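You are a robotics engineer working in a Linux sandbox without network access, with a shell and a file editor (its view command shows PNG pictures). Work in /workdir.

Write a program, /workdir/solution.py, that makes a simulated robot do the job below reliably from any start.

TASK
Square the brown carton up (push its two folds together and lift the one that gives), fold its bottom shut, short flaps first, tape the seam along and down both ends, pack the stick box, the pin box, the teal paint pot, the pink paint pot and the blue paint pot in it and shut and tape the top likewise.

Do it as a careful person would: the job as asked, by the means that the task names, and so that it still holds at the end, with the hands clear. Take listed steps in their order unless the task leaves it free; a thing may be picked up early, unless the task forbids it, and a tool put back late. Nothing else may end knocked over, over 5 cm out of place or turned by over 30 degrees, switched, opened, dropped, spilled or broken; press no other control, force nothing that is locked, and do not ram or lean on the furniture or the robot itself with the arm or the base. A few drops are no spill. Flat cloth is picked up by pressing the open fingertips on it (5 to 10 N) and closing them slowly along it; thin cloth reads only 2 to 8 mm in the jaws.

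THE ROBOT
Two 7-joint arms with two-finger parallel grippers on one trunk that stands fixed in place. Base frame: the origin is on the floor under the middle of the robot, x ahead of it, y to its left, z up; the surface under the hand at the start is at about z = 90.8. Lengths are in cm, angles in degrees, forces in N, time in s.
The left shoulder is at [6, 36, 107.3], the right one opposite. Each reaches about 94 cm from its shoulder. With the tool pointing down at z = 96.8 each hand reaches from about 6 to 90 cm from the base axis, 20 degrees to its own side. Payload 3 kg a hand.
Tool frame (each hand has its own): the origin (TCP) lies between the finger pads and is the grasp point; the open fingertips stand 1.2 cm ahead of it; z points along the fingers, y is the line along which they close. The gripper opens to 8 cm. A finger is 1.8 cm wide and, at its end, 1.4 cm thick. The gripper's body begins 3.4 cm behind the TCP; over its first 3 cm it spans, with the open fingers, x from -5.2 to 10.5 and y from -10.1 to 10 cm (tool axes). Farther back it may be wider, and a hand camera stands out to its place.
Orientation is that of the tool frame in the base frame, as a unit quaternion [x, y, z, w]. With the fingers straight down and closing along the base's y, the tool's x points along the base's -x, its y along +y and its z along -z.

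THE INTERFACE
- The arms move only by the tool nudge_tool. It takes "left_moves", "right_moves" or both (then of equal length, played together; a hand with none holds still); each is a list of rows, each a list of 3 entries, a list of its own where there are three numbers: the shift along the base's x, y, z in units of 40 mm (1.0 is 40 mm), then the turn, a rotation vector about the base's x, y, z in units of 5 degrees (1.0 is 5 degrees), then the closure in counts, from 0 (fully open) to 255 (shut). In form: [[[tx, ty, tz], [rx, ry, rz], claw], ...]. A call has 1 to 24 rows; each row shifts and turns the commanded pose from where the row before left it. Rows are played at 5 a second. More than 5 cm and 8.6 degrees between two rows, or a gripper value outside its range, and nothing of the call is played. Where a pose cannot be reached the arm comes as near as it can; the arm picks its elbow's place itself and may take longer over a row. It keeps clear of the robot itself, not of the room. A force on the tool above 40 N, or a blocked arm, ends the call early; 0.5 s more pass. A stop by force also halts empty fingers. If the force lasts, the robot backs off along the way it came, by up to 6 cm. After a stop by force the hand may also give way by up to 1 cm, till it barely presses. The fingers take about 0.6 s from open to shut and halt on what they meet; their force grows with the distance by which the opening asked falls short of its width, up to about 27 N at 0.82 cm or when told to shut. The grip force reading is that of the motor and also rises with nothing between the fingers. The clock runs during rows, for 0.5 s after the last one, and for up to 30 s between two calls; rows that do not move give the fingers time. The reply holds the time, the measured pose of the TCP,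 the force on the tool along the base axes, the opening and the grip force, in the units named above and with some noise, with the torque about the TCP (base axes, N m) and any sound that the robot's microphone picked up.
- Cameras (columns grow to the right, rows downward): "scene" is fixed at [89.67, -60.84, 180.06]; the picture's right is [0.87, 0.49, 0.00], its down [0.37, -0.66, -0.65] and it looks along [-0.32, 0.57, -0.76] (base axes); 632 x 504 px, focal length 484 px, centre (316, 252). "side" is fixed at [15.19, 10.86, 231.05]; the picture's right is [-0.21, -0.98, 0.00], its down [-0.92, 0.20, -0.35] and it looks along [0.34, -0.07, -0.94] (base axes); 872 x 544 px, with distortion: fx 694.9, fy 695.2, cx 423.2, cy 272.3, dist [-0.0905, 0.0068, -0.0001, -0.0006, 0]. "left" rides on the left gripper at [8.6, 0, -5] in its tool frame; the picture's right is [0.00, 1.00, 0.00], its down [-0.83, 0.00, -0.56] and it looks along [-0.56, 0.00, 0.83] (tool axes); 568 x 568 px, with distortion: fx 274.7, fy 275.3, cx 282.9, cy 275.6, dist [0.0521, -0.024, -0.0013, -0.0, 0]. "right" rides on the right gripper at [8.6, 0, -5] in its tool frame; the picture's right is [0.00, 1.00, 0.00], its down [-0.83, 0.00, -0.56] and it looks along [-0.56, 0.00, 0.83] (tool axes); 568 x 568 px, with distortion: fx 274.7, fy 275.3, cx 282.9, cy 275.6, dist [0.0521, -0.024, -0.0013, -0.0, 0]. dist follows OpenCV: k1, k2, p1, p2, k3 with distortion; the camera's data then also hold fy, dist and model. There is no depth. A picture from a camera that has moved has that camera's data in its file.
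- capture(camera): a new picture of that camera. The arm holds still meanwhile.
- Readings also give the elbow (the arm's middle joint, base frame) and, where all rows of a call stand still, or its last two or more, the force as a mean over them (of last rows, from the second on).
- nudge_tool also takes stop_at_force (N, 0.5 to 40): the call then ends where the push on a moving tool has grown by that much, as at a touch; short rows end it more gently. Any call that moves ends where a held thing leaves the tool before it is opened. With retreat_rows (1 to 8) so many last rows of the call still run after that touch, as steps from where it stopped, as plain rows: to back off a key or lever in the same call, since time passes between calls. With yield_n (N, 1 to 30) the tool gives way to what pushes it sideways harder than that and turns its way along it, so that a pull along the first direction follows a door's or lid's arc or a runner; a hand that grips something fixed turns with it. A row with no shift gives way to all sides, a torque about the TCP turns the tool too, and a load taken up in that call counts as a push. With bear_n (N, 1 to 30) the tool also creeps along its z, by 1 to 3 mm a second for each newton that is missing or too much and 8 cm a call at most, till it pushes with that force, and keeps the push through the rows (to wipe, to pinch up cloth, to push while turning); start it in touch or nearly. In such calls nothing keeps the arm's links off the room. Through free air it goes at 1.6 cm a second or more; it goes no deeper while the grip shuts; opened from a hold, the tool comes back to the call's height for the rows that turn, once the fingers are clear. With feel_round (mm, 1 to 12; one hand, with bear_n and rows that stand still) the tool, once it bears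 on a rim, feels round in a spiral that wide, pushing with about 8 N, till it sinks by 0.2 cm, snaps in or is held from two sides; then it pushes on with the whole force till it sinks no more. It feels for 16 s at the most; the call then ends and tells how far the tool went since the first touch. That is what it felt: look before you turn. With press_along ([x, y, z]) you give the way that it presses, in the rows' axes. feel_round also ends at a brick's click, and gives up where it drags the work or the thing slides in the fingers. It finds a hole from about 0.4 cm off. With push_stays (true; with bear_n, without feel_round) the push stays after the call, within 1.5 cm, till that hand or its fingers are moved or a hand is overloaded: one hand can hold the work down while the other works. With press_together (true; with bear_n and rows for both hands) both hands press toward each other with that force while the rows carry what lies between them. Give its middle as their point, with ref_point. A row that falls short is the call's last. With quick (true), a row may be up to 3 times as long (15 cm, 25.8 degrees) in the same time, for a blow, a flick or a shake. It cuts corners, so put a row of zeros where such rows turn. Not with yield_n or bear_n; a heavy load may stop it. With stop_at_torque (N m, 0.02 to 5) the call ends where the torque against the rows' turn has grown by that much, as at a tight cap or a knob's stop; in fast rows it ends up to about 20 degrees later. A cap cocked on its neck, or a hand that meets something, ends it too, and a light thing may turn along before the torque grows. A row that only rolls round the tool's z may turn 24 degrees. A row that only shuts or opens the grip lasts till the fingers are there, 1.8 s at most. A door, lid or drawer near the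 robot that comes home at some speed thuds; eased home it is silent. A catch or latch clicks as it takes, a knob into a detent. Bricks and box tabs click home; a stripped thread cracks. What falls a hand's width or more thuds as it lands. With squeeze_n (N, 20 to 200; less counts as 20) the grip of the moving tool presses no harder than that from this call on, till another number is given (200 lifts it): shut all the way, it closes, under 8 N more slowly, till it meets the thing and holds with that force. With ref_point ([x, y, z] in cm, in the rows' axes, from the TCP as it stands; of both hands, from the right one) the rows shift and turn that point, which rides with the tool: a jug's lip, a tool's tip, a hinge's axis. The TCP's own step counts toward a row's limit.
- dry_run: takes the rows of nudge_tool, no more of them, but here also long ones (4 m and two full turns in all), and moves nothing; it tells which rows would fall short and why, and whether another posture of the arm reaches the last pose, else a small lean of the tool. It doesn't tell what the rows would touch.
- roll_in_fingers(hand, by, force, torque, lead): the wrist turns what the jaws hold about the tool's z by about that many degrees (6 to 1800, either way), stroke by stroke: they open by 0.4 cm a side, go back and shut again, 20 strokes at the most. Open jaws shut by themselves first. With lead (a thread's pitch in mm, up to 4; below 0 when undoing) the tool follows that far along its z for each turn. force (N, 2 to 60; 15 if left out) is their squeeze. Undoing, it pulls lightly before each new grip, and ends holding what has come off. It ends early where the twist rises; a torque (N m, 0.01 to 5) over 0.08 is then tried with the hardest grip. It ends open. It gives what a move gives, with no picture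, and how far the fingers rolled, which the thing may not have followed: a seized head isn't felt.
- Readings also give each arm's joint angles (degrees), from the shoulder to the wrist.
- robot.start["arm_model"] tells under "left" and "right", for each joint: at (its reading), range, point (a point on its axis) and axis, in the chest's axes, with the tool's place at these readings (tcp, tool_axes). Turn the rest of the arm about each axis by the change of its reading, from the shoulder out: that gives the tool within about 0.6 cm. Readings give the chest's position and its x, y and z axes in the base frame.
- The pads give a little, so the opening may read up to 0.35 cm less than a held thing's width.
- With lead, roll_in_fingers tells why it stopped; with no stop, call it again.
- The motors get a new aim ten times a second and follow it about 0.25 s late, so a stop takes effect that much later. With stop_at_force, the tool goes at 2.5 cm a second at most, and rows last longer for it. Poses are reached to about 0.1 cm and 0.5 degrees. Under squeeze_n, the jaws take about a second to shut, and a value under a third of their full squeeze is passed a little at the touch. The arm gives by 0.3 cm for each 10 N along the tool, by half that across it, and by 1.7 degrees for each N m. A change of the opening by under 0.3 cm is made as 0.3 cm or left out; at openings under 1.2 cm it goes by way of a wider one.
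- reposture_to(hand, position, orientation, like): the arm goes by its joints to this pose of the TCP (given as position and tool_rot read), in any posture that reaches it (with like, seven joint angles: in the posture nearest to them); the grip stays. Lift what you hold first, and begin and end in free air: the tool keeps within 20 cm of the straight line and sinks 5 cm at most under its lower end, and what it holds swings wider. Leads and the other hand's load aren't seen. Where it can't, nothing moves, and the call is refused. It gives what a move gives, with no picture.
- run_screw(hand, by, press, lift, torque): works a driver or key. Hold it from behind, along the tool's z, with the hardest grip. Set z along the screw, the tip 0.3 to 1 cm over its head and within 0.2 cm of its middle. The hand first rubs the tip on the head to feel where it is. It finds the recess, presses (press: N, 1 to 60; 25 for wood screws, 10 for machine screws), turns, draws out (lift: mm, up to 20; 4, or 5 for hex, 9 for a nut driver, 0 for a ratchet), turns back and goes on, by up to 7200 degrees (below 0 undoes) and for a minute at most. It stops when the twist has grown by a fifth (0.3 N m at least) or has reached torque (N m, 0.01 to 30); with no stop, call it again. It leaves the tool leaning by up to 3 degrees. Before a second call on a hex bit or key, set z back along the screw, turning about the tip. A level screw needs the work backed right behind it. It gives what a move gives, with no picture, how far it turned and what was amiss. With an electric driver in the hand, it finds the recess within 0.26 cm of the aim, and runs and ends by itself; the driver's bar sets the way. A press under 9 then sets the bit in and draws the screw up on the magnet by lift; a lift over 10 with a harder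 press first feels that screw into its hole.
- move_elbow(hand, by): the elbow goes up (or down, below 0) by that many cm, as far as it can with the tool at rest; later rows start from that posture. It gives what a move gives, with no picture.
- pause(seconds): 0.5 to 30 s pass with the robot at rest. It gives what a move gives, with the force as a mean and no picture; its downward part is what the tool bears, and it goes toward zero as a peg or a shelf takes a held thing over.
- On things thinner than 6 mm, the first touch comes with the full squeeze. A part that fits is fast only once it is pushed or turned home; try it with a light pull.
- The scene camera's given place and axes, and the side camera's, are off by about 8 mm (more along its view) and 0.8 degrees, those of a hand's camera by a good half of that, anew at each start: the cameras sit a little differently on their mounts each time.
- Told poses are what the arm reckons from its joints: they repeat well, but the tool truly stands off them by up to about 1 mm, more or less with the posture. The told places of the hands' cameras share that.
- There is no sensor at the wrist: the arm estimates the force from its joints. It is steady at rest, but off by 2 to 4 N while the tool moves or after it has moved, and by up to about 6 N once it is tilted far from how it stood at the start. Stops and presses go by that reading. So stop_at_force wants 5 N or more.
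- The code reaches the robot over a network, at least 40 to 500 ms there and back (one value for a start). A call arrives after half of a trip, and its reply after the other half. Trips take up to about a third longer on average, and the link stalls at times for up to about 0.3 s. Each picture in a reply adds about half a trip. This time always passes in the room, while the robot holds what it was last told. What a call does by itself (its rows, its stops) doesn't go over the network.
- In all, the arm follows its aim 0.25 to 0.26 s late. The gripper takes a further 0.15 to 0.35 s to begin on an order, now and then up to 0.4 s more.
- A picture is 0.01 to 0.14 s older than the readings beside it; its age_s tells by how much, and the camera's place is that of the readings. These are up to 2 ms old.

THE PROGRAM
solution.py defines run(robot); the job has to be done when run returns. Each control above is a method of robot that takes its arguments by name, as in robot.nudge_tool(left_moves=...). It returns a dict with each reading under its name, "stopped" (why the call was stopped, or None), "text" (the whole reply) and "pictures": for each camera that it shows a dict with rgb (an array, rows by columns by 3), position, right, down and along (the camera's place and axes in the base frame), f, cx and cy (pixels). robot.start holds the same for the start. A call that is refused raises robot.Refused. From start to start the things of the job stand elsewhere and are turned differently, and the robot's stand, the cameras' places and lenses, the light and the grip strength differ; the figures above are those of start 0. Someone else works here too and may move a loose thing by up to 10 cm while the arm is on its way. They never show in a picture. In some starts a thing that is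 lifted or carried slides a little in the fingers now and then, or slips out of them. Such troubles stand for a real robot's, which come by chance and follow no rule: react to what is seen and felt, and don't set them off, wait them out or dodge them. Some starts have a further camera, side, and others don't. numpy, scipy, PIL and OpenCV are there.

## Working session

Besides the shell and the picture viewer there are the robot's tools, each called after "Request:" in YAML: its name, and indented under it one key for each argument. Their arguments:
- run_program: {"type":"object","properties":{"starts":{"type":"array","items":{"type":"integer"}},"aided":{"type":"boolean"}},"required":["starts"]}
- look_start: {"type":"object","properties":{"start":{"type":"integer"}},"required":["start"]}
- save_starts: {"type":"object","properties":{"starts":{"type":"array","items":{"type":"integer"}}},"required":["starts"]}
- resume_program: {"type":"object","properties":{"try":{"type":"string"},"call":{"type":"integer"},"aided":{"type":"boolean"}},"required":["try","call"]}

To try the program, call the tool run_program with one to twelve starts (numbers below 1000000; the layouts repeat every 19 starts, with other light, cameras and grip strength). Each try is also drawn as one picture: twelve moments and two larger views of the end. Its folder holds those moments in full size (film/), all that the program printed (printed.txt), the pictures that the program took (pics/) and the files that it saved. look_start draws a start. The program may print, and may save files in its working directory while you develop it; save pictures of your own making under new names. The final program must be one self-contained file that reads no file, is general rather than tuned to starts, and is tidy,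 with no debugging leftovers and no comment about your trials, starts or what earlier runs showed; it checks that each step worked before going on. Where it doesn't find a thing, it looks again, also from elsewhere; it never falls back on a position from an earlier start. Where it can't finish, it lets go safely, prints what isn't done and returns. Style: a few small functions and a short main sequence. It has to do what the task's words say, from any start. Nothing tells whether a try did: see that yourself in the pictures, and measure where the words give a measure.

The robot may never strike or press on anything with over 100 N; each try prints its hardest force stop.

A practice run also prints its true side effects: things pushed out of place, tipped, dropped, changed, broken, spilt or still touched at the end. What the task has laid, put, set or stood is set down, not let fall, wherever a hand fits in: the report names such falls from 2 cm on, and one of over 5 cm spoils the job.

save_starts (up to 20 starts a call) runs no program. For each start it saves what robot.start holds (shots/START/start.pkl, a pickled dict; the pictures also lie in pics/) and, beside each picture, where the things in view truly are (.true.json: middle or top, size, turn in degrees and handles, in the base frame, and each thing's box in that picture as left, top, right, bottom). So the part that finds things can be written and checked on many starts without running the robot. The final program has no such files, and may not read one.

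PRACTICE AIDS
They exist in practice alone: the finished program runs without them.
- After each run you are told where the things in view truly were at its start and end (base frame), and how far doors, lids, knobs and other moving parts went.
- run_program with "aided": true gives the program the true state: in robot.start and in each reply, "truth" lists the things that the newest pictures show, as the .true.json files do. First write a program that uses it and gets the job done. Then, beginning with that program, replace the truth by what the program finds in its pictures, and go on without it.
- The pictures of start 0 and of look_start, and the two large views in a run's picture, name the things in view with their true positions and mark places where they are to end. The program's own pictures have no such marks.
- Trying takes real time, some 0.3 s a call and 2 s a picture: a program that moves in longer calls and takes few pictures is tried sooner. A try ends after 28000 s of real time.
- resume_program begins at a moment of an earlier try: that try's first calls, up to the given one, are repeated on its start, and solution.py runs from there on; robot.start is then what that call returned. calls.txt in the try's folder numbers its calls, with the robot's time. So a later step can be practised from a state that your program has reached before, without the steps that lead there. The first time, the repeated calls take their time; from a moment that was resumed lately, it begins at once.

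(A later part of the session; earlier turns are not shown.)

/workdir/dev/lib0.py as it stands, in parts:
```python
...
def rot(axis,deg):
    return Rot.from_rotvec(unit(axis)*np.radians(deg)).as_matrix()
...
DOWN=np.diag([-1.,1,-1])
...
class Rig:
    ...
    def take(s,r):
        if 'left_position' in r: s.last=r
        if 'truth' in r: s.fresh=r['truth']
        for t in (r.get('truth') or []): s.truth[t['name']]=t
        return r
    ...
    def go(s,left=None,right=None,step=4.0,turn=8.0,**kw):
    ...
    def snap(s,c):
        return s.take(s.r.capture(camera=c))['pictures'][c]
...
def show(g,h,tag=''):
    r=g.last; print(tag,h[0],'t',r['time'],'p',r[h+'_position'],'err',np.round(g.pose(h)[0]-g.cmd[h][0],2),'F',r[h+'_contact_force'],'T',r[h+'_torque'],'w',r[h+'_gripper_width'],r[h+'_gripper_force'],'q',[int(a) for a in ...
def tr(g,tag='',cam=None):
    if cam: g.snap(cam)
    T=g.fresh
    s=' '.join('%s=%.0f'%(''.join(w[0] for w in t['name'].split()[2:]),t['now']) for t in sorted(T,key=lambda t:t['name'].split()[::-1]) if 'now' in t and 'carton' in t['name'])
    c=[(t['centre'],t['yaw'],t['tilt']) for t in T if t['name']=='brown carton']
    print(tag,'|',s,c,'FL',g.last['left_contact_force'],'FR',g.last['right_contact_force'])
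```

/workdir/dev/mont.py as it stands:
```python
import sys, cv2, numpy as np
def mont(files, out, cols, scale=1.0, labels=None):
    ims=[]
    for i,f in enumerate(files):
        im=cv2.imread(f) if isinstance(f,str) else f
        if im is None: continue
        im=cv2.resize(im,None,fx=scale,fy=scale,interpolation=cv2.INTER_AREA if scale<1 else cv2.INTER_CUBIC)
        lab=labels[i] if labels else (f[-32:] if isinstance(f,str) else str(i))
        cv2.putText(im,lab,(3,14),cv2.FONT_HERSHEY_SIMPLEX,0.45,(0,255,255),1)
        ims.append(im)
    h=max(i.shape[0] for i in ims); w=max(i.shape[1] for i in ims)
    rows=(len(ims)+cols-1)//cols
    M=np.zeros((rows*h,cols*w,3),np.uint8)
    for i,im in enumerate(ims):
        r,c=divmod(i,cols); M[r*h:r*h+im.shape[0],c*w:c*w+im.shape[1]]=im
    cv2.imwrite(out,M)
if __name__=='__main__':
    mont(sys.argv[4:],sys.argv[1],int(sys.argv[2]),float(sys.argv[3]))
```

View /workdir/view/a.png

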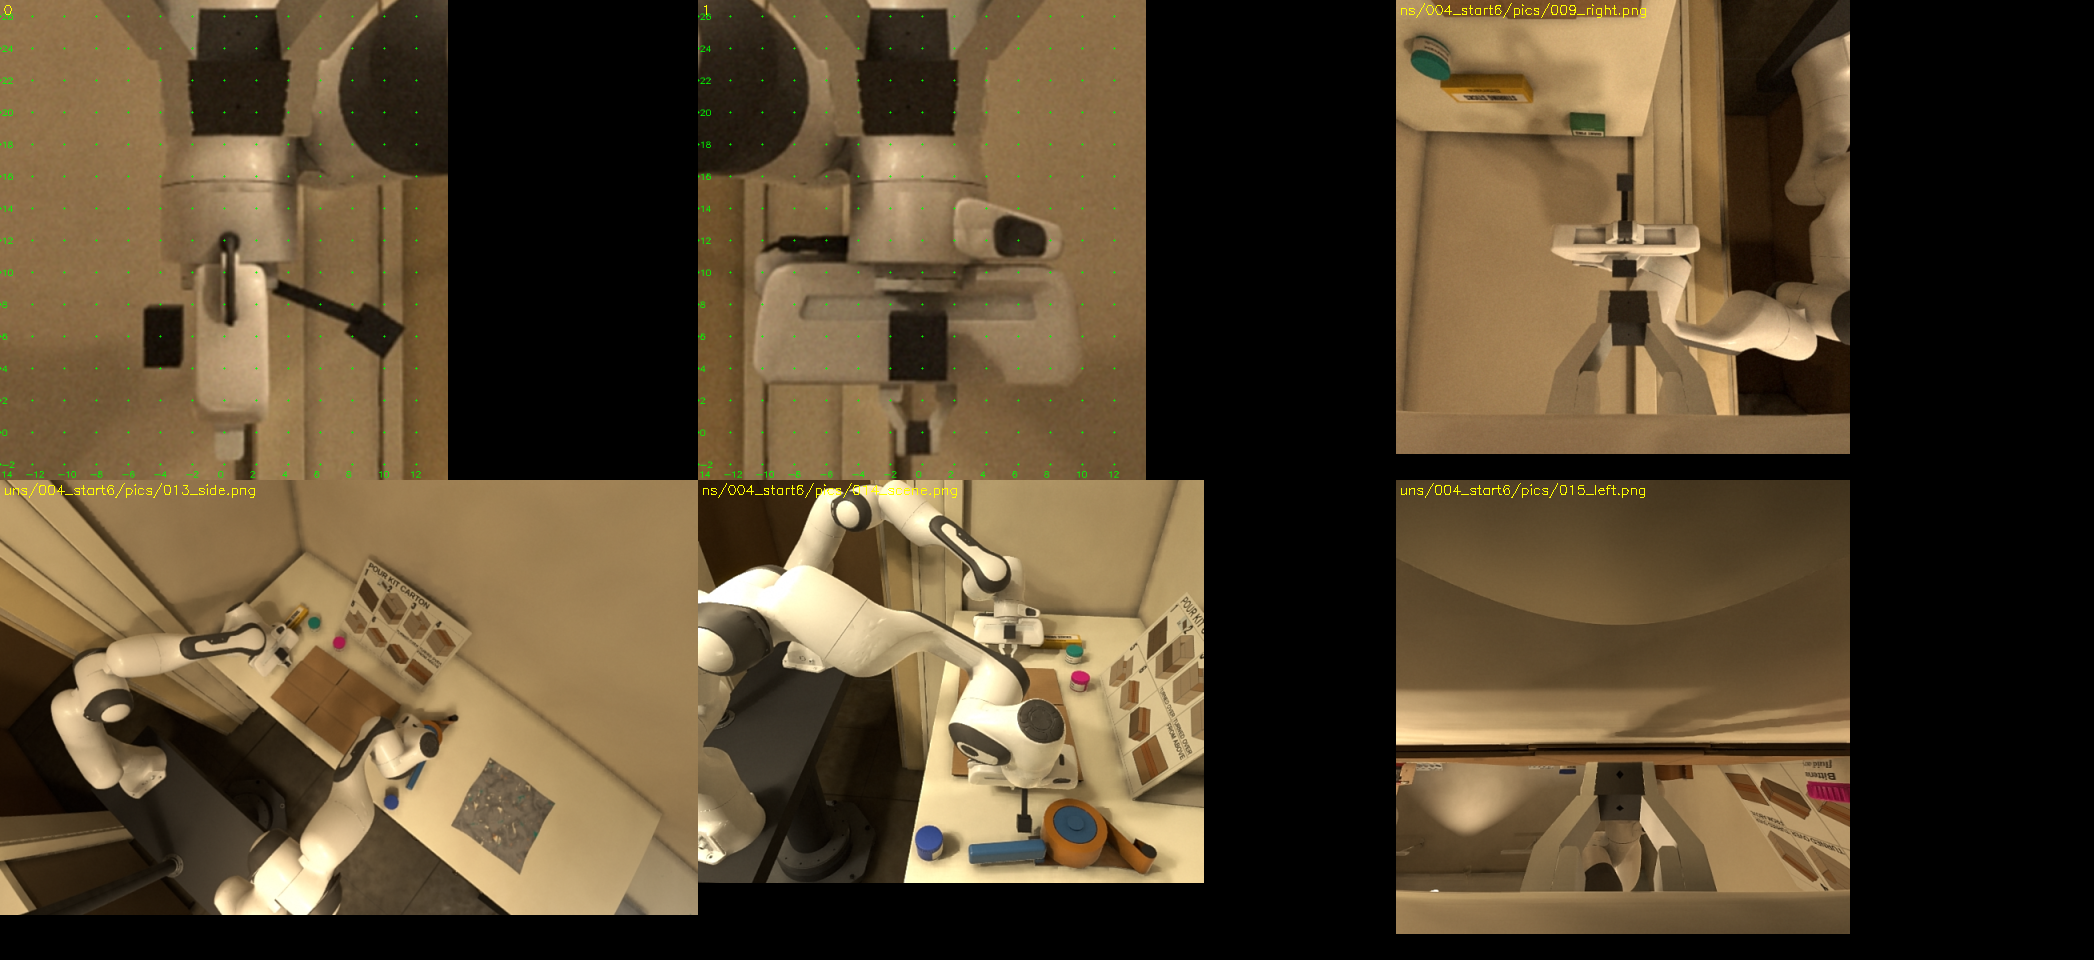

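```bash
cd /workdir
cat > dev/t.py <<'E'
def run(robot):
    g=Rig(robot)
    A=np.array
    RL=rot(X,-25)@rot(Z,-90)@DOWN; RR=rot(X,15)@rot(Z,90)@DOWN
    g.go(left=(A([71.6,11,105.]),RL,255),right=(A([71.6,-36,105.]),RR,255))
    g.go(left=(A([71.6,10.5,93.6]),RL),right=(A([71.6,-35.5,93.6]),RR),step=2); show(g,'left'); show(g,'right')
    g.go(left=(A([71.6,9.2,93.6]),RL),right=(A([71.6,-34.9,93.6]),RR),step=.5)
    tr(g,'at','side')
    for a in (2,5,8,11,14,17,20,25,30,40,50,60):
        r=17.3 if a>2 else 17.6
        if a>5: r=16.8
        p=A([71.6,-16.2-r*np.cos(np.radians(a))-1.2,93.1+16.5*np.sin(np.radians(a))])
        g.go(right=(p,RR),step=.5); tr(g,a); show(g,'right')
        if a in (14,30,60): tr(g,a,'scene')
E
cat dev/lib0.py dev/t.py > solution.py
```

```text
(no output)
```

Request:
run_program:
  starts: [6]
  aided: true

```text
start 6: the program ran to its end; ended at 26 s after 19 calls; force stops 0; side effects: none; picture: runs/005_start6/film.png
truly, at the start (base frame, cm): brown carton middle [71.6, -4.2, 92.2], turned -90.0 degrees; stick box middle [86.7, 21.0, 93.4], turned 1.0 degrees; brown carton inside top [67.1, -4.2, 100.8], turned -90.0 degrees; pin box middle [69.1, 33.3, 93.8], turned -5.0 degrees; teal paint pot middle [91.1, 13.1, 94.0], turned -58.0 degrees; pink paint pot middle [90.3, 0.0, 94.0], turned -87.0 degrees; blue paint pot middle [55.0, -49.4, 94.0], turned 129.0 degrees; brown carton right bottom flap middle [62.6, -24.7, 92.5], turned to -0.0 degrees (shut 90.0, open 0.0); brown carton back bottom flap middle [62.2, -21.2, 93.2], turned to 0.0 degrees (shut 90.0, open 0.0); brown carton right wall middle [71.6, -24.8, 92.5], turned to 2.0 degrees (shut 90.0, open 0.0); brown carton back wall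 middle [71.6, -21.2, 93.2], turned to 178.0 degrees (shut 90.0, open 0.0); brown carton right top flap middle [80.6, -24.7, 92.5], turned to -0.0 degrees (shut 90.0, open 0.0); brown carton back top flap middle [80.9, -21.2, 93.2], turned to 0.0 degrees (shut 90.0, open 0.0); blue tape gun middle [76.9, -47.7, 94.9], turned 8.0 degrees; brown carton front bottom flap middle [62.2, -4.2, 92.2], turned to 0.0 degrees (shut 90.0, open 0.0); brown carton left bottom flap middle [62.6, -0.7, 92.9], turned to 0.0 degrees (shut 90.0, open 0.0)
truly, at the end (base frame, cm): brown carton middle [71.6, -4.2, 92.2], turned -90.0 degrees; stick box middle [86.7, 21.0, 93.4], turned 1.0 degrees; brown carton inside top [67.1, -4.2, 100.8], turned -90.0 degrees; pin box middle [69.1, 33.3, 93.8], turned -5.0 degrees; teal paint pot middle [91.1, 13.1, 94.0], turned -58.0 degrees; pink paint pot middle [90.3, 0.0, 94.0], turned -87.0 degrees; blue paint pot middle [55.0, -49.4, 94.0], turned 129.0 degrees; brown carton left wall middle [71.6, -0.7, 92.9], turned to 2.0 degrees (shut 90.0, open 0.0); brown carton left bottom flap middle [62.6, -0.7, 92.9], turned to 0.0 degrees (shut 90.0, open 0.0); brown carton left top flap middle [80.6, -0.7, 92.9], turned to 0.0 degrees (shut 90.0, open 0.0); brown carton back wall middle [71.6, -21.2, 93.2], turned to 178.0 degrees (shut 90.0, open 0.0); brown carton right wall middle [71.6, -24.8, 92.5], turned to 2.0 degrees (shut 90.0, open 0.0); brown carton front bottom flap middle [62.2, -4.2, 92.2], turned to 0.0 degrees (shut 90.0, open 0.0); brown carton front top flap middle [80.9, -4.2, 92.2], turned to 0.0 degrees (shut 90.0, open 0.0); brown carton right top flap middle [80.6, -24.7, 92.5], turned to -0.0 degrees (shut 90.0, open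 0.0); brown carton right bottom flap middle [62.6, -24.7, 92.5], turned to -0.0 degrees (shut 90.0, open 0.0)
truly, parts that move: brown carton right bottom flap turns from 90 (shut) to 0 (open) degrees: -0 at the start, -0 to -0 on the way, -0 at the end; brown carton back bottom flap turns from 90 (shut) to 0 (open) degrees: 0 at the start, 0 to 0 on the way, 0 at the end; brown carton right wall turns from 90 (shut) to 0 (open) degrees: 2 at the start, 2 to 2 on the way, 2 at the end; brown carton back wall turns from 90 (shut) to 0 (open) degrees: 178 at the start, 178 to 178 on the way, 178 at the end; brown carton right top flap turns from 90 (shut) to 0 (open) degrees: -0 at the start, -0 to -0 on the way, -0 at the end; brown carton back top flap turns from 90 (shut) to 0 (open) degrees: 0 at the start, 0 to 0 on the way, 0 at the end; brown carton front bottom flap turns from 90 (shut) to 0 (open) degrees: 0 at the start, 0 to 0 on the way, 0 at the end; brown carton left bottom flap turns from 90 (shut) to 0 (open) degrees: 0 at the start, 0 to 0 on the way, 0 at the end
5, 0.2, 1.1] FR [1.7, -0.8, -1.9]
 r t 13.9 p [71.56, -33.66, 97.14] err [-0.04  0.04  0.05] F [1.7, -0.8, -1.9] T [-0.17, -0.02, -0.07] w 0.0 22.1 q [-3, 24, 2, 100, 16, 56, -100]
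14 | lbf=0 rbf=-0 btf=0 ltf=0 rtf=-0 bw=178 lw=2 rw=2 [([71.6, -4.2, 92.2], -90.0, 0)] FL [0.5, 0.2, 1.1] FR [1.7, -0.8, -1.9]
17 | lbf=0 rbf=-0 btf=0 ltf=0 rtf=-0 bw=178 lw=2 rw=2 [([71.6, -4.2, 92.2], -90.0, 0)] FL [0.4, 0.8, 0.6] FR [1.5, -1.2, -2.2]
 r t 15.5 p [71.58, -33.42, 98.05] err [-0.02  0.05  0.13] F [1.5, -1.2, -2.2] T [0.06, 0.21, -0.13] w 0.0 21.8 q [-3, 24, 2, 99, 16, 58, -99]
20 | bbf=0 lbf=0 rbf=-0 btf=0 ltf=0 rtf=-0 bw=178 lw=2 rw=2 [([71.6, -4.2, 92.2], -90.0, 0)] FL [0.4, 0.8, 0.7] FR [1.3, -0.9, -2.0]
 r t 16.7 p [71.57, -33.18, 98.88] err [-0.03  0.01  0.14] F [1.3, -0.9, -2.0] T [0.09, 0.17, -0.21] w 0.0 21.7 q [-3, 23, 2, 99, 16, 58, -99]
25 | bbf=0 lbf=0 rbf=-0 btf=0 ltf=0 rtf=-0 bw=178 lw=2 rw=2 [([71.6, -4.2, 92.2], -90.0, 0)] FL [0.4, 0.7, 0.7] FR [0.3, -1.9, -2.2]
 r t 18.1 p [71.59, -32.58, 100.16] err [-0.01  0.05  0.09] F [0.3, -1.9, -2.2] T [0.17, -0.21, -0.12] w 0.0 21.9 q [-3, 22, 2, 98, 16, 60, -98]
30 | bbf=0 lbf=0 rbf=-0 btf=0 ltf=0 rtf=-0 bw=178 lw=2 rw=2 [([71.6, -4.2, 92.2], -90.0, 0)] FL [0.5, 0.3, 0.5] FR [2.3, -1.3, -2.4]
 r t 19.4 p [71.55, -31.93, 101.45] err [-0.05  0.02  0.1 ] F [2.3, -1.3, -2.4] T [0.13, 0.2, -0.06] w 0.0 21.4 q [-2, 21, 3, 97, 15, 61, -97]
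30 | bbf=0 lbf=0 rbf=-0 btf=0 ltf=0 rtf=-0 bw=178 lw=2 rw=2 [([71.6, -4.2, 92.2], -90.0, 0)] FL [0.5, 0.3, 0.5] FR [2.3, -1.3, -2.4]
40 | fbf=0 lbf=0 rbf=-0 ftf=0 ltf=0 rtf=-0 bw=178 lw=2 rw=2 [([71.6, -4.2, 92.2], -90.0, 0)] FL [0.7, 0.1, 0.4] FR [1.1, -1.3, -1.9]
 r t 21.8 p [71.57, -30.21, 103.76] err [-0.03  0.06  0.05] F [1.1, -1.3, -1.9] T [-0.04, -0.03, -0.16] w 0.0 22.0 q [-1, 20, 3, 96, 15, 63, -95]
50 | fbf=0 lbf=0 rbf=-0 ftf=0 ltf=0 rtf=-0 bw=178 lw=2 rw=2 [([71.6, -4.2, 92.2], -90.0, 0)] FL [0.7, 0.3, 0.3] FR [1.4, -1.9, -2.0]
 r t 23.9 p [71.61, -28.08, 105.83] err [0.01 0.12 0.09] F [1.4, -1.9, -2.0] T [0.26, -0.05, -0.15] w 0.0 21.8 q [0, 20, 4, 94, 14, 65, -92]
60 | fbf=0 lbf=0 rbf=-0 ftf=0 ltf=0 rtf=-0 bw=178 lw=2 rw=2 [([71.6, -4.2, 92.2], -90.0, 0)] FL [0.7, 0.2, 0.4] FR [0.4, -2.5, -2.5]
 r t 25.9 p [71.65, -25.7, 107.43] err [0.05 0.1  0.04] F [0.4, -2.5, -2.5] T [0.17, -0.09, -0.24] w 0.0 21.8 q [0, 19, 5, 92, 14, 67, -89]
60 | fbf=0 lbf=0 rbf=-0 ftf=0 ltf=0 rtf=-0 bw=178 lw=2 rw=2 [([71.6, -4.2, 92.2], -90.0, 0)] FL [0.7, 0.2, 0.4] FR [0.4, -2.5, -2.5]
```

```bash
cd /workdir; head -11 runs/005_start6/printed.txt | cut -c1-170
```

```text
 l t 6.0 p [71.53, 10.58, 93.59] err [-0.07  0.08 -0.01] F [1.5, -0.1, 1.0] T [-0.1, 0.32, -0.41] w 0.0 22.0 q [5, 32, 13, 96, 22, 46, -88]
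 r t 6.0 p [71.66, -35.53, 93.61] err [ 0.06 -0.03  0.01] F [1.8, -0.7, -2.0] T [-0.1, 0.14, -0.07] w 0.0 21.6 q [-4, 27, 2, 100, 17, 53, -103]
at | fbf=0 lbf=0 rbf=-0 ltf=0 rtf=-0 bw=178 lw=2 rw=2 [([71.6, -4.2, 92.2], -90.0, 0)] FL [0.5, 0.1, 1.1] FR [1.3, -2.8, -1.5]
2 | fbf=0 lbf=0 rbf=-0 ltf=0 rtf=-0 bw=178 lw=2 rw=2 [([71.6, -4.2, 92.2], -90.0, 0)] FL [0.5, 0.2, 1.1] FR [1.5, -1.6, -1.9]
 r t 9.1 p [71.61, -34.94, 93.73] err [0.01 0.05 0.05] F [1.5, -1.6, -1.9] T [0.09, -0.04, -0.04] w 0.0 21.6 q [-4, 27, 2, 100, 17, 53, -102]
5 | lbf=0 rbf=-0 btf=0 ltf=0 rtf=-0 bw=178 lw=2 rw=2 [([71.6, -4.2, 92.2], -90.0, 0)] FL [0.5, 0.2, 1.1] FR [1.8, -0.1, -3.2]
 r t 10.2 p [71.59, -34.66, 94.62] err [-0.01 -0.03  0.08] F [1.8, -0.1, -3.2] T [-0.11, 0.06, -0.08] w 0.0 21.8 q [-4, 26, 2, 100, 17, 54, -102]
8 | lbf=0 rbf=-0 btf=0 ltf=0 rtf=-0 bw=178 lw=2 rw=2 [([71.6, -4.2, 92.2], -90.0, 0)] FL [0.4, 0.2, 1.1] FR [0.6, -0.3, -1.6]
 r t 11.6 p [71.61, -34.01, 95.49] err [0.01 0.03 0.09] F [0.6, -0.3, -1.6] T [-0.02, 0.04, -0.08] w 0.0 22.7 q [-3, 26, 2, 100, 16, 55, -101]
11 | lbf=0 rbf=-0 btf=0 ltf=0 rtf=-0 bw=178 lw=2 rw=2 [([71.6, -4.2, 92.2], -90.0, 0)] FL [0.5, 0.1, 0.9] FR [1.6, -0.5, -3.2]
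 r t 12.7 p [71.58, -33.91, 96.3] err [-0.02 -0.02  0.05] F [1.6, -0.5, -3.2] T [-0.04, 0.23, -0.08] w 0.0 22.2 q [-3, 25, 2, 100, 16, 56, -100]
```

```bash
cd /workdir
cat > dev/t.py <<'E'
def run(robot):
    g=Rig(robot)
    A=np.array
    RL=rot(X,-25)@rot(Z,-90)@DOWN; RR=rot(X,15)@rot(Z,90)@DOWN
    g.go(left=(A([71.6,11,105.]),RL,255),right=(A([71.6,-36,105.]),RR,255))
    g.go(left=(A([71.6,10.5,93.6]),RL),right=(A([71.6,-35.5,93.6]),RR),step=2)
    g.go(left=(A([71.6,9.0,93.5]),RL),right=(A([71.6,-34.9,93.5]),RR),step=.5)
    g.go(right=(A([71.6,-32,93.5]),RR),step=.15,stop_at_force=9); show(g,'right'); show(g,'left')
    tr(g,'at')
    p0=g.cmd['right'][0]+[0,.15,0]
    for a in (3,5,8,12,17,25,35,50,60):
        c=lambda a:A([0,-np.cos(np.radians(a)),np.sin(np.radians(a))])
        p=p0+17*(c(a)-c(2.5))
        g.go(right=(p,RR),step=.5); tr(g,a)
        if a in (17,60): g.snap('scene'); g.snap('right')
E
cat dev/lib0.py dev/t.py > solution.py
```

```text
(no output)
```

Request:
run_program:
  starts: [6]
  aided: true

```text
start 6: the program ran to its end; ended at 29 s after 17 calls; force stops 0; side effects: kit carton left is still touched; picture: runs/006_start6/film.png
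truly, at the start (base frame, cm): brown carton middle [71.6, -4.2, 92.2], turned -90.0 degrees; stick box middle [86.7, 21.0, 93.4], turned 1.0 degrees; brown carton inside top [67.1, -4.2, 100.8], turned -90.0 degrees; pin box middle [69.1, 33.3, 93.8], turned -5.0 degrees; teal paint pot middle [91.1, 13.1, 94.0], turned -58.0 degrees; pink paint pot middle [90.3, 0.0, 94.0], turned -87.0 degrees; blue paint pot middle [55.0, -49.4, 94.0], turned 129.0 degrees; brown carton right bottom flap middle [62.6, -24.7, 92.5], turned to -0.0 degrees (shut 90.0, open 0.0); brown carton back bottom flap middle [62.2, -21.2, 93.2], turned to 0.0 degrees (shut 90.0, open 0.0); brown carton right wall middle [71.6, -24.8, 92.5], turned to 2.0 degrees (shut 90.0, open 0.0); brown carton back wall middle [71.6, -21.2, 93.2], turned to 178.0 degrees (shut 90.0, open 0.0); brown carton right top flap middle [80.6, -24.7, 92.5], turned to -0.0 degrees (shut 90.0, open 0.0); brown carton back top flap middle [80.9, -21.2, 93.2], turned to 0.0 degrees (shut 90.0, open 0.0); blue tape gun middle [76.9, -47.7, 94.9], turned 8.0 degrees; brown carton front bottom flap middle [62.2, -4.2, 92.2], turned to 0.0 degrees (shut 90.0, open 0.0); brown carton left bottom flap middle [62.6, -0.7, 92.9], turned to 0.0 degrees (shut 90.0, open 0.0)
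truly, at the end (base frame, cm): brown carton middle [71.8, -3.1, 92.2], turned -90.0 degrees; stick box middle [86.7, 21.0, 93.4], turned 1.0 degrees; brown carton inside top [67.3, -3.1, 100.8], turned -90.0 degrees; pin box middle [69.1, 33.3, 93.8], turned -5.0 degrees; teal paint pot middle [91.1, 13.1, 94.0], turned -58.0 degrees; pink paint pot middle [90.3, 0.0, 94.0], turned -87.0 degrees; blue paint pot middle [55.0, -49.4, 94.0], turned 129.0 degrees; brown carton left wall middle [71.7, 0.4, 92.9], turned to 2.0 degrees (shut 90.0, open 0.0); brown carton left bottom flap middle [62.8, 0.4, 92.9], turned to 0.0 degrees (shut 90.0, open 0.0); brown carton left top flap middle [80.7, 0.5, 92.9], turned to 0.0 degrees (shut 90.0, open 0.0); brown carton right wall middle [71.8, -23.6, 92.5], turned to 2.0 degrees (shut 90.0, open 0.0); brown carton back wall middle [71.8, -20.1, 93.2], turned to 178.0 degrees (shut 90.0, open 0.0); brown carton front bottom flap middle [62.4, -3.1, 92.2], turned to 0.0 degrees (shut 90.0, open 0.0); brown carton front top flap middle [81.1, -3.0, 92.2], turned to 0.0 degrees (shut 90.0, open 0.0); brown carton right bottom flap middle [62.8, -23.6, 92.5], turned to -0.0 degrees (shut 90.0, open 0.0); brown carton back bottom flap middle [62.4, -20.1, 93.2], turned to 0.0 degrees (shut 90.0, open 0.0)
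truly, parts that move: brown carton right bottom flap turns from 90 (shut) to 0 (open) degrees: -0 at the start, -0 to -0 on the way, -0 at the end; brown carton back bottom flap turns from 90 (shut) to 0 (open) degrees: 0 at the start, 0 to 0 on the way, 0 at the end; brown carton right wall turns from 90 (shut) to 0 (open) degrees: 2 at the start, 2 to 2 on the way, 2 at the end; brown carton back wall turns from 90 (shut) to 0 (open) degrees: 178 at the start, 178 to 178 on the way, 178 at the end; brown carton right top flap turns from 90 (shut) to 0 (open) degrees: -0 at the start, -0 to -0 on the way, -0 at the end; brown carton back top flap turns from 90 (shut) to 0 (open) degrees: 0 at the start, 0 to 0 on the way, 0 at the end; brown carton front bottom flap turns from 90 (shut) to 0 (open) degrees: 0 at the start, 0 to 0 on the way, 0 at the end; brown carton left bottom flap turns from 90 (shut) to 0 (open) degrees: 0 at the start, 0 to 0 on the way, 0 at the end
STOP stopped in row 16 (right hand): the force on the tool changed by as much as was asked; the commanded pose now lies on the row's line, as far along as the tool got []
 r t 12.2 p [71.58, -33.28, 93.62] err [0. 0. 0.] F [0.6, -0.2, -1.1] T [-0.13, 0.1, -0.01] w 0.0 21.7 q [-3, 27, 2, 101, 17, 52, -101]
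 l t 12.2 p [71.66, 9.39, 93.75] err [0.06 0.39 0.25] F [0.5, 0.6, 1.6] T [-0.09, 0.13, -0.19] w 0.0 21.5 q [6, 33, 13, 94, 22, 46, -87]
at | fbf=0 lbf=0 rbf=-0 ftf=0 ltf=0 rtf=-0 bw=178 lw=2 rw=2 [([71.7, -3.1, 92.2], -90.0, 0)] FL [0.5, 0.6, 1.6] FR [0.6, -0.2, -1.1]
3 | fbf=0 lbf=0 rbf=-0 ftf=0 ltf=0 rtf=-0 bw=178 lw=2 rw=2 [([71.8, -3.1, 92.2], -90.0, 0)] FL [1.0, 0.6, 1.3] FR [1.1, -2.2, -1.0]
5 | fbf=0 lbf=0 rbf=-0 ftf=0 ltf=0 rtf=-0 bw=178 lw=2 rw=2 [([71.8, -3.1, 92.2], -90.0, 0)] FL [1.0, 1.2, 2.1] FR [1.6, -1.0, -1.0]
8 | fbf=0 lbf=0 rbf=-0 ftf=0 ltf=0 rtf=-0 bw=178 lw=2 rw=2 [([71.8, -3.1, 92.2], -90.0, 0)] FL [1.1, 0.6, 2.2] FR [1.4, -1.6, -2.5]
12 | fbf=0 lbf=0 rbf=-0 ftf=0 ltf=0 rtf=-0 bw=178 lw=2 rw=2 [([71.8, -3.1, 92.2], -90.0, 0)] FL [1.2, 0.6, 2.4] FR [2.3, -0.3, -3.9]
17 | fbf=0 lbf=0 rbf=-0 ftf=0 ltf=0 rtf=-0 bw=178 lw=2 rw=2 [([71.8, -3.1, 92.2], -90.0, 0)] FL [0.8, 0.6, 2.5] FR [1.0, -0.1, -2.6]
25 | fbf=0 lbf=0 rbf=-0 ftf=0 ltf=0 rtf=-0 bw=178 lw=2 rw=2 [([71.8, -3.1, 92.2], -90.0, 0)] FL [1.4, 0.0, 1.9] FR [1.0, -0.2, -1.5]
35 | fbf=0 lbf=0 rbf=-0 ftf=0 ltf=0 rtf=-0 bw=178 lw=2 rw=2 [([71.8, -3.1, 92.2], -90.0, 0)] FL [0.8, 0.3, 2.4] FR [1.8, -1.5, -2.7]
50 | fbf=0 lbf=0 rbf=-0 ftf=0 ltf=0 rtf=-0 bw=178 lw=2 rw=2 [([71.8, -3.1, 92.2], -90.0, 0)] FL [0.7, 0.3, 2.5] FR [1.0, -2.3, -2.3]
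60 | bbf=0 fbf=0 lbf=0 rbf=-0 ftf=0 ltf=0 bw=178 lw=2 rw=2 [([71.8, -3.1, 92.2], -90.0, 0)] FL [1.1, 0.0, 2.3] FR [0.8, -1.9, -1.4]
```

```bash
cd /workdir; cat > dev/t.py <<'E'
def run(robot):
    g=Rig(robot)
    A=np.array
    RL=rot(Z,-90)@DOWN; RR=rot(X,15)@rot(Z,90)@DOWN
    g.go(left=(A([71.6,11,105.]),RL,255),right=(A([71.6,-36,105.]),RR,255))
    g.go(left=(A([71.6,9.3,94.]),RL),right=(A([71.6,-35.5,94]),RR),step=2)
    g.go(left=(A([71.6,9.3,93.15]),RL),right=(A([71.6,-34.4,93.5]),RR),step=.3)
    for i in range(12):
        g.go(right=(g.cmd['right'][0]+[0,.2,0],RR)); tr(g,'push')
        if g.last['left_contact_force'][1]>5 or g.last['right_contact_force'][1]<-10: break
    show(g,'right'); show(g,'left')
    p0=g.cmd['right'][0]
    for a in (4,6,8,12,17,25,35,50,60):
        c=lambda a:A([0,-np.cos(np.radians(a)),np.sin(np.radians(a))])
        p=p0+17*(c(a)-c(2.5))
        g.go(right=(p,RR),step=.5); tr(g,a)
        if a in (17,60): g.snap('scene'); g.snap('right')
E
cat dev/lib0.py dev/t.py > solution.py
```

```text
(no output)
```

Request:
run_program:
  starts: [6]
  aided: true

```text
start 6: the program ran to its end; ended at 30 s after 23 calls; force stops 0; side effects: kit carton right is still touched; kit carton back is still touched; kit carton left is still touched; picture: runs/007_start6/film.png
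truly, at the start (base frame, cm): brown carton middle [71.6, -4.2, 92.2], turned -90.0 degrees; stick box middle [86.7, 21.0, 93.4], turned 1.0 degrees; brown carton inside top [67.1, -4.2, 100.8], turned -90.0 degrees; pin box middle [69.1, 33.3, 93.8], turned -5.0 degrees; teal paint pot middle [91.1, 13.1, 94.0], turned -58.0 degrees; pink paint pot middle [90.3, 0.0, 94.0], turned -87.0 degrees; blue paint pot middle [55.0, -49.4, 94.0], turned 129.0 degrees; brown carton right bottom flap middle [62.6, -24.7, 92.5], turned to -0.0 degrees (shut 90.0, open 0.0); brown carton back bottom flap middle [62.2, -21.2, 93.2], turned to 0.0 degrees (shut 90.0, open 0.0); brown carton right wall middle [71.6, -24.8, 92.5], turned to 2.0 degrees (shut 90.0, open 0.0); brown carton back wall middle [71.6, -21.2, 93.2], turned to 178.0 degrees (shut 90.0, open 0.0); brown carton right top flap middle [80.6, -24.7, 92.5], turned to -0.0 degrees (shut 90.0, open 0.0); brown carton back top flap middle [80.9, -21.2, 93.2], turned to 0.0 degrees (shut 90.0, open 0.0); blue tape gun middle [76.9, -47.7, 94.9], turned 8.0 degrees; brown carton front bottom flap middle [62.2, -4.2, 92.2], turned to 0.0 degrees (shut 90.0, open 0.0); brown carton left bottom flap middle [62.6, -0.7, 92.9], turned to 0.0 degrees (shut 90.0, open 0.0)
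truly, at the end (base frame, cm): brown carton middle [71.6, -3.4, 92.2], turned -90.0 degrees; stick box middle [86.7, 21.0, 93.4], turned 1.0 degrees; brown carton inside top [67.2, -3.3, 100.8], turned -90.0 degrees; pin box middle [69.1, 33.3, 93.8], turned -5.0 degrees; teal paint pot middle [91.1, 13.1, 94.0], turned -58.0 degrees; pink paint pot middle [90.3, 0.0, 94.0], turned -87.0 degrees; blue paint pot middle [55.0, -49.4, 94.0], turned 129.0 degrees; brown carton left wall middle [71.6, 4.4, 99.7], turned to 58.6 degrees (shut 90.0, open 0.0); brown carton right wall middle [71.6, -20.0, 99.5], turned to 58.6 degrees (shut 90.0, open 0.0); brown carton left top flap middle [80.6, 4.3, 99.7], turned to 0.0 degrees (shut 90.0, open 0.0); brown carton left bottom flap middle [62.7, 4.4, 99.7], turned to 0.0 degrees (shut 90.0, open 0.0); brown carton back wall middle [71.6, -12.2, 107.1], turned to 121.5 degrees (shut 90.0, open 0.0); brown carton right top flap middle [80.6, -20.0, 99.5], turned to -0.0 degrees (shut 90.0, open 0.0); brown carton right bottom flap middle [62.6, -19.9, 99.5], turned to -0.0 degrees (shut 90.0, open 0.0); brown carton back top flap middle [81.0, -12.2, 107.1], turned to 0.0 degrees (shut 90.0, open 0.0); brown carton back bottom flap middle [62.2, -12.2, 107.1], turned to 0.0 degrees (shut 90.0, open 0.0)
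truly, parts that move: brown carton right bottom flap turns from 90 (shut) to 0 (open) degrees: -0 at the start, -0 to -0 on the way, -0 at the end; brown carton back bottom flap turns from 90 (shut) to 0 (open) degrees: 0 at the start, 0 to 0 on the way, 0 at the end; brown carton right wall turns from 90 (shut) to 0 (open) degrees: 2 at the start, 2 to 58.6 on the way, 58.6 at the end; brown carton back wall turns from 90 (shut) to 0 (open) degrees: 178 at the start, 121.5 to 178 on the way, 121.5 at the end; brown carton right top flap turns from 90 (shut) to 0 (open) degrees: -0 at the start, -0 to -0 on the way, -0 at the end; brown carton back top flap turns from 90 (shut) to 0 (open) degrees: 0 at the start, 0 to 0 on the way, 0 at the end; brown carton front bottom flap turns from 90 (shut) to 0 (open) degrees: 0 at the start, 0 to 0 on the way, 0 at the end; brown carton left bottom flap turns from 90 (shut) to 0 (open) degrees: 0 at the start, 0 to 0 on the way, 0 at the end
push | lbf=0 rbf=-0 btf=0 ltf=0 rtf=-0 bw=178 lw=2 rw=2 [([71.6, -4.1, 92.2], -90.0, 0)] FL [0.3, -1.2, 0.3] FR [1.0, -2.1, -1.0]
push | lbf=0 rbf=-0 btf=0 ltf=0 rtf=-0 bw=178 lw=2 rw=2 [([71.6, -3.8, 92.2], -90.0, 0)] FL [0.6, -1.1, 2.0] FR [0.6, -0.9, -0.6]
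push | lbf=0 rbf=-0 ftf=0 ltf=0 rtf=-0 bw=178 lw=2 rw=2 [([71.6, -3.6, 92.2], -90.0, 0)] FL [1.0, -1.6, 2.6] FR [0.5, -0.8, -1.0]
push | lbf=0 rbf=-0 ftf=0 ltf=0 rtf=-0 bw=178 lw=2 rw=2 [([71.6, -3.5, 92.2], -90.0, 0)] FL [1.0, -1.4, 2.6] FR [0.5, -2.0, -1.3]
push | lbf=0 rbf=-0 ftf=0 ltf=0 rtf=-0 bw=178 lw=2 rw=2 [([71.6, -3.5, 92.2], -90.0, 0)] FL [0.8, -0.8, 3.2] FR [0.6, -5.1, -1.0]
push | lbf=0 rbf=-0 ftf=0 ltf=0 rtf=-0 bw=178 lw=2 rw=2 [([71.6, -3.3, 92.2], -90.0, 0)] FL [0.1, 3.9, 3.4] FR [0.3, -4.3, -1.3]
push | lbf=0 rbf=-0 ftf=0 ltf=0 rtf=-0 bw=178 lw=2 rw=2 [([71.6, -3.2, 92.2], -90.0, 0)] FL [0.1, 5.2, 3.7] FR [1.1, -6.1, -0.5]
 r t 14.0 p [71.6, -33.33, 93.62] err [ 0.   -0.33  0.12] F [1.1, -6.1, -0.5] T [-0.45, -0.02, -0.06] w 0.0 21.7 q [-3, 27, 2, 101, 17, 52, -101]
 l t 14.0 p [71.65, 9.64, 93.17] err [0.05 0.34 0.02] F [0.1, 5.2, 3.7] T [-0.03, 0.12, -0.05] w 0.0 21.9 q [11, 36, 13, 87, -9, 57, -62]
4 | lbf=0 rbf=-0 ftf=0 ltf=0 rtf=-0 bw=178 lw=2 rw=2 [([71.6, -3.2, 92.2], -90.0, 0)] FL [0.2, 5.3, 3.5] FR [0.4, -5.9, -2.0]
6 | lbf=0 rbf=-0 ftf=0 ltf=0 rtf=-0 bw=178 lw=2 rw=2 [([71.5, -3.1, 92.4], -90.0, 1)] FL [0.2, 5.8, 3.6] FR [2.2, -7.4, -2.3]
8 | lbf=0 rbf=-0 ftf=0 ltf=0 rtf=-0 bw=178 lw=2 rw=2 [([71.5, -3.1, 92.6], -90.0, 2)] FL [0.2, 6.3, 3.5] FR [1.6, -7.3, -3.6]
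12 | lbf=0 rbf=-0 ftf=0 ltf=0 rtf=-0 bw=178 lw=2 rw=2 [([71.5, -3.1, 92.9], -90.0, 3)] FL [0.2, 7.1, 3.8] FR [0.3, -9.2, -2.5]
17 | fbf=0 lbf=0 rbf=-0 ftf=0 ltf=0 rtf=-0 bw=176 lw=4 rw=4 [([71.5, -3.0, 93.2], -90.0, 5)] FL [-0.2, 8.9, 3.8] FR [0.9, -11.4, -2.0]
25 | lbf=0 rbf=-0 btf=0 ftf=0 ltf=0 rtf=-0 bw=156 lw=24 rw=24 [([71.5, -3.1, 92.2], -90.0, 0)] FL [-0.7, 7.6, 4.3] FR [0.6, -7.9, -1.8]
35 | lbf=0 rbf=-0 btf=0 ftf=0 ltf=0 rtf=-0 bw=146 lw=34 rw=34 [([71.5, -3.1, 92.2], -90.0, 0)] FL [-0.6, 8.3, 3.9] FR [0.7, -9.7, 1.2]
50 | lbf=0 rbf=-0 btf=0 ftf=0 ltf=0 rtf=-0 bw=131 lw=49 rw=49 [([71.5, -3.2, 92.2], -90.0, 0)] FL [-0.6, 8.6, 3.9] FR [0.8, -10.0, 2.1]
60 | bbf=0 lbf=0 rbf=-0 btf=0 ltf=0 rtf=-0 bw=122 lw=58 rw=58 [([71.6, -3.4, 92.2], -90.0, 0)] FL [-2.8, 17.5, 9.2] FR [1.4, -16.4, 3.4]
```

```bash
cd /workdir; tail -8 runs/007_start6/calls.txt | xargs
cat > dev/t.py <<'E'
def run(robot):
    g=Rig(robot)
    A=np.array
    RL=rot(X,-25)@rot(Z,-90)@DOWN; RR=rot(X,15)@rot(Z,90)@DOWN
    c=lambda a:A([0,-np.cos(np.radians(a)),np.sin(np.radians(a))])
    g.go(left=(A([71.6,9.8,93.9]),RL),turn=3); tr(g,'tilt'); show(g,'left'); show(g,'right')
    piv=A([71.6,-15.3,92.3])
    def at(a,r=15.5,off=1.4):
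        return piv+r*c(a)+off*c(a-90), rot(X,max(15,a-30))@rot(Z,90)@DOWN
    p0=g.cmd['right'][0]
    for a in (45,55,65,75):
        g.go(right=(p0+17*(c(a)-c(35)),rot(X,a-30)@rot(Z,90)@DOWN),step=1); tr(g,a)
    p,R=g.cmd['right']
    for d in (1,2,4,6):
        g.go(right=(p-d*Y-0.5*d*Z,R),step=.5); tr(g,'back%d'%d)
    g.snap('scene'); g.snap('side')
E
cat dev/lib0.py dev/t.py > solution.py
```

```text
16 20.5 s capture 17 20.8 s capture 18 22.7 s nudge_tool 19 24.7 s nudge_tool 20 27.3 s nudge_tool 21 29.2 s nudge_tool 22 29.5 s capture 23 29.9 s capture
```

Request:
resume_program:
  try: "007_start6"
  call: 19
  aided: true

```text
start 6: the program ran to its end; ended at 40 s after 11 calls; force stops 0; side effects: kit carton right is still touched; kit carton left is still touched; picture: runs/008_start6/film.png
truly, at the start (base frame, cm): brown carton middle [71.6, -4.2, 92.2], turned -90.0 degrees; stick box middle [86.7, 21.0, 93.4], turned 1.0 degrees; brown carton inside top [67.1, -4.2, 100.8], turned -90.0 degrees; pin box middle [69.1, 33.3, 93.8], turned -5.0 degrees; teal paint pot middle [91.1, 13.1, 94.0], turned -58.0 degrees; pink paint pot middle [90.3, 0.0, 94.0], turned -87.0 degrees; blue paint pot middle [55.0, -49.4, 94.0], turned 129.0 degrees; brown carton right bottom flap middle [62.6, -24.7, 92.5], turned to -0.0 degrees (shut 90.0, open 0.0); brown carton back bottom flap middle [62.2, -21.2, 93.2], turned to 0.0 degrees (shut 90.0, open 0.0); brown carton right wall middle [71.6, -24.8, 92.5], turned to 2.0 degrees (shut 90.0, open 0.0); brown carton back wall middle [71.6, -21.2, 93.2], turned to 178.0 degrees (shut 90.0, open 0.0); brown carton right top flap middle [80.6, -24.7, 92.5], turned to -0.0 degrees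 (shut 90.0, open 0.0); brown carton back top flap middle [80.9, -21.2, 93.2], turned to 0.0 degrees (shut 90.0, open 0.0); blue tape gun middle [76.9, -47.7, 94.9], turned 8.0 degrees; brown carton front bottom flap middle [62.2, -4.2, 92.2], turned to 0.0 degrees (shut 90.0, open 0.0); brown carton left bottom flap middle [62.6, -0.7, 92.9], turned to 0.0 degrees (shut 90.0, open 0.0)
truly, at the end (base frame, cm): brown carton middle [71.4, -3.7, 92.2], turned -90.0 degrees; stick box middle [86.7, 21.0, 93.4], turned 1.0 degrees; brown carton inside top [67.0, -3.7, 100.8], turned -90.0 degrees; pin box middle [69.1, 33.3, 93.8], turned -5.0 degrees; teal paint pot middle [91.1, 13.1, 94.0], turned -58.0 degrees; pink paint pot middle [90.3, 0.0, 94.0], turned -87.0 degrees; blue paint pot middle [55.0, -49.4, 94.0], turned 129.0 degrees; brown carton left wall middle [71.4, 3.7, 99.5], turned to 55.9 degrees (shut 90.0, open 0.0); brown carton right wall middle [71.5, -20.6, 99.3], turned to 55.9 degrees (shut 90.0, open 0.0); brown carton left top flap middle [80.4, 3.7, 99.5], turned to 0.0 degrees (shut 90.0, open 0.0); brown carton left bottom flap middle [62.4, 3.7, 99.5], turned to 0.0 degrees (shut 90.0, open 0.0); brown carton right top flap middle [80.5, -20.6, 99.3], turned to -0.0 degrees (shut 90.0, open 0.0); brown carton right bottom flap middle [62.5, -20.6, 99.3], turned to -0.0 degrees (shut 90.0, open 0.0); brown carton back wall middle [71.5, -13.2, 106.6], turned to 124.1 degrees (shut 90.0, open 0.0); brown carton front top flap middle [80.8, -3.7, 92.2], turned to 0.1 degrees (shut 90.0, open 0.0); brown carton front bottom flap middle [62.1, -3.7, 92.2], turned to 0.0 degrees (shut 90.0, open 0.0)
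truly, parts that move: brown carton right bottom flap turns from 90 (shut) to 0 (open) degrees: -0 at the start, -0 to -0 on the way, -0 at the end; brown carton back bottom flap turns from 90 (shut) to 0 (open) degrees: 0 at the start, 0 to 0.1 on the way, 0.1 at the end; brown carton right wall turns from 90 (shut) to 0 (open) degrees: 2 at the start, 2 to 83.2 on the way, 55.9 at the end; brown carton back wall turns from 90 (shut) to 0 (open) degrees: 178 at the start, 96.8 to 178 on the way, 124.1 at the end; brown carton right top flap turns from 90 (shut) to 0 (open) degrees: -0 at the start, -0 to -0 on the way, -0 at the end; brown carton back top flap turns from 90 (shut) to 0 (open) degrees: 0 at the start, 0 to 0.1 on the way, 0.1 at the end; brown carton front bottom flap turns from 90 (shut) to 0 (open) degrees: 0 at the start, 0 to 0 on the way, 0 at the end; brown carton left bottom flap turns from 90 (shut) to 0 (open) degrees: 0 at the start, 0 to 0 on the way, 0 at the end
tilt | bbf=0 lbf=0 rbf=-0 btf=0 ltf=0 rtf=-0 bw=144 lw=36 rw=36 [([71.5, -3.4, 92.6], -90.0, 2)] FL [1.0, 11.3, -1.6] FR [0.7, -11.5, 3.7]
 l t 27.3 p [71.56, 9.85, 93.81] err [-0.04  0.05 -0.09] F [1.0, 11.3, -1.6] T [-0.06, 0.03, -0.35] w 0.0 21.5 q [-4, 35, 26, 96, 12, 45, -81]
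 r t 27.3 p [71.69, -30.51, 102.93] err [ 0.04 -0.22  0.08] F [0.7, -11.5, 3.7] T [-0.12, 0.01, -0.17] w 0.0 21.9 q [-1, 21, 3, 96, 15, 62, -95]
45 | bbf=0 lbf=0 rbf=-0 btf=0 ltf=0 rtf=-0 bw=133 lw=47 rw=47 [([71.5, -3.4, 92.6], -90.0, 2)] FL [0.8, 10.8, -1.5] FR [0.7, -10.4, 3.8]
55 | lbf=0 rbf=-0 btf=0 ftf=0 ltf=0 rtf=-0 bw=121 lw=59 rw=59 [([71.5, -3.5, 92.6], -90.0, 2)] FL [0.8, 9.0, -1.6] FR [0.4, -9.5, 4.8]
65 | lbf=0 rbf=-0 btf=0 ftf=-0 ltf=0 rtf=-0 bw=110 lw=70 rw=70 [([71.5, -3.6, 92.6], -90.0, 2)] FL [0.3, 5.7, -1.5] FR [-0.4, -5.8, 3.5]
75 | bbf=0 lbf=0 rbf=-0 btf=0 ltf=0 rtf=-0 bw=97 lw=83 rw=83 [([71.4, -4.5, 92.6], -90.0, 2)] FL [0.1, 4.7, -1.4] FR [-1.0, -6.7, 2.2]
back1 | bbf=0 lbf=0 rbf=-0 btf=0 ltf=0 rtf=-0 bw=102 lw=78 rw=78 [([71.4, -4.5, 92.2], -90.0, 0)] FL [-0.5, 0.4, -0.4] FR [0.7, -4.2, 8.3]
back2 | bbf=0 lbf=0 rbf=-0 btf=0 ltf=0 rtf=-0 bw=106 lw=74 rw=74 [([71.4, -4.5, 92.2], -90.0, 0)] FL [-0.5, 0.5, -0.4] FR [2.9, -6.2, 13.3]
back4 | lbf=0 rbf=-0 btf=0 ftf=0 ltf=0 rtf=-0 bw=116 lw=64 rw=64 [([71.4, -3.8, 92.2], -90.0, 0)] FL [-0.5, 3.9, 0.0] FR [2.5, -8.7, 10.4]
back6 | fbf=0 lbf=0 rbf=-0 ftf=0 ltf=0 rtf=-0 bw=124 lw=56 rw=56 [([71.4, -3.7, 92.2], -90.0, 0)] FL [0.3, 3.1, 0.3] FR [3.0, -6.8, 5.8]
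```

```bash
cd /workdir; tail -12 runs/008_start6/calls.txt | xargs; python3 dev/mont.py view/a.png 2 0.9 $(ls runs/008_start6/pics/*.png | tail -2)
cat > dev/t.py <<'E'
def run(robot):
    g=Rig(robot)
    A=np.array
    p,R=g.cmd['right']
    for d in (1,2,3,4,6,8,10):
        g.go(right=(p-d*Y+0.2*d*Z,R),step=.5); tr(g,'back%d'%d)
    g.take(robot.pause(seconds=10)); tr(g,'10s')
    g.snap('scene')
E
cat dev/lib0.py dev/t.py > solution.py
```

```text
19 24.7 s nudge_tool 20 27.3 s nudge_tool 21 28.6 s nudge_tool 22 30.1 s nudge_tool 23 31.4 s nudge_tool 24 32.8 s nudge_tool 25 34.2 s nudge_tool 26 35.6 s nudge_tool 27 37.4 s nudge_tool 28 39.1 s nudge_tool 29 39.5 s capture 30 40.1 s capture
```

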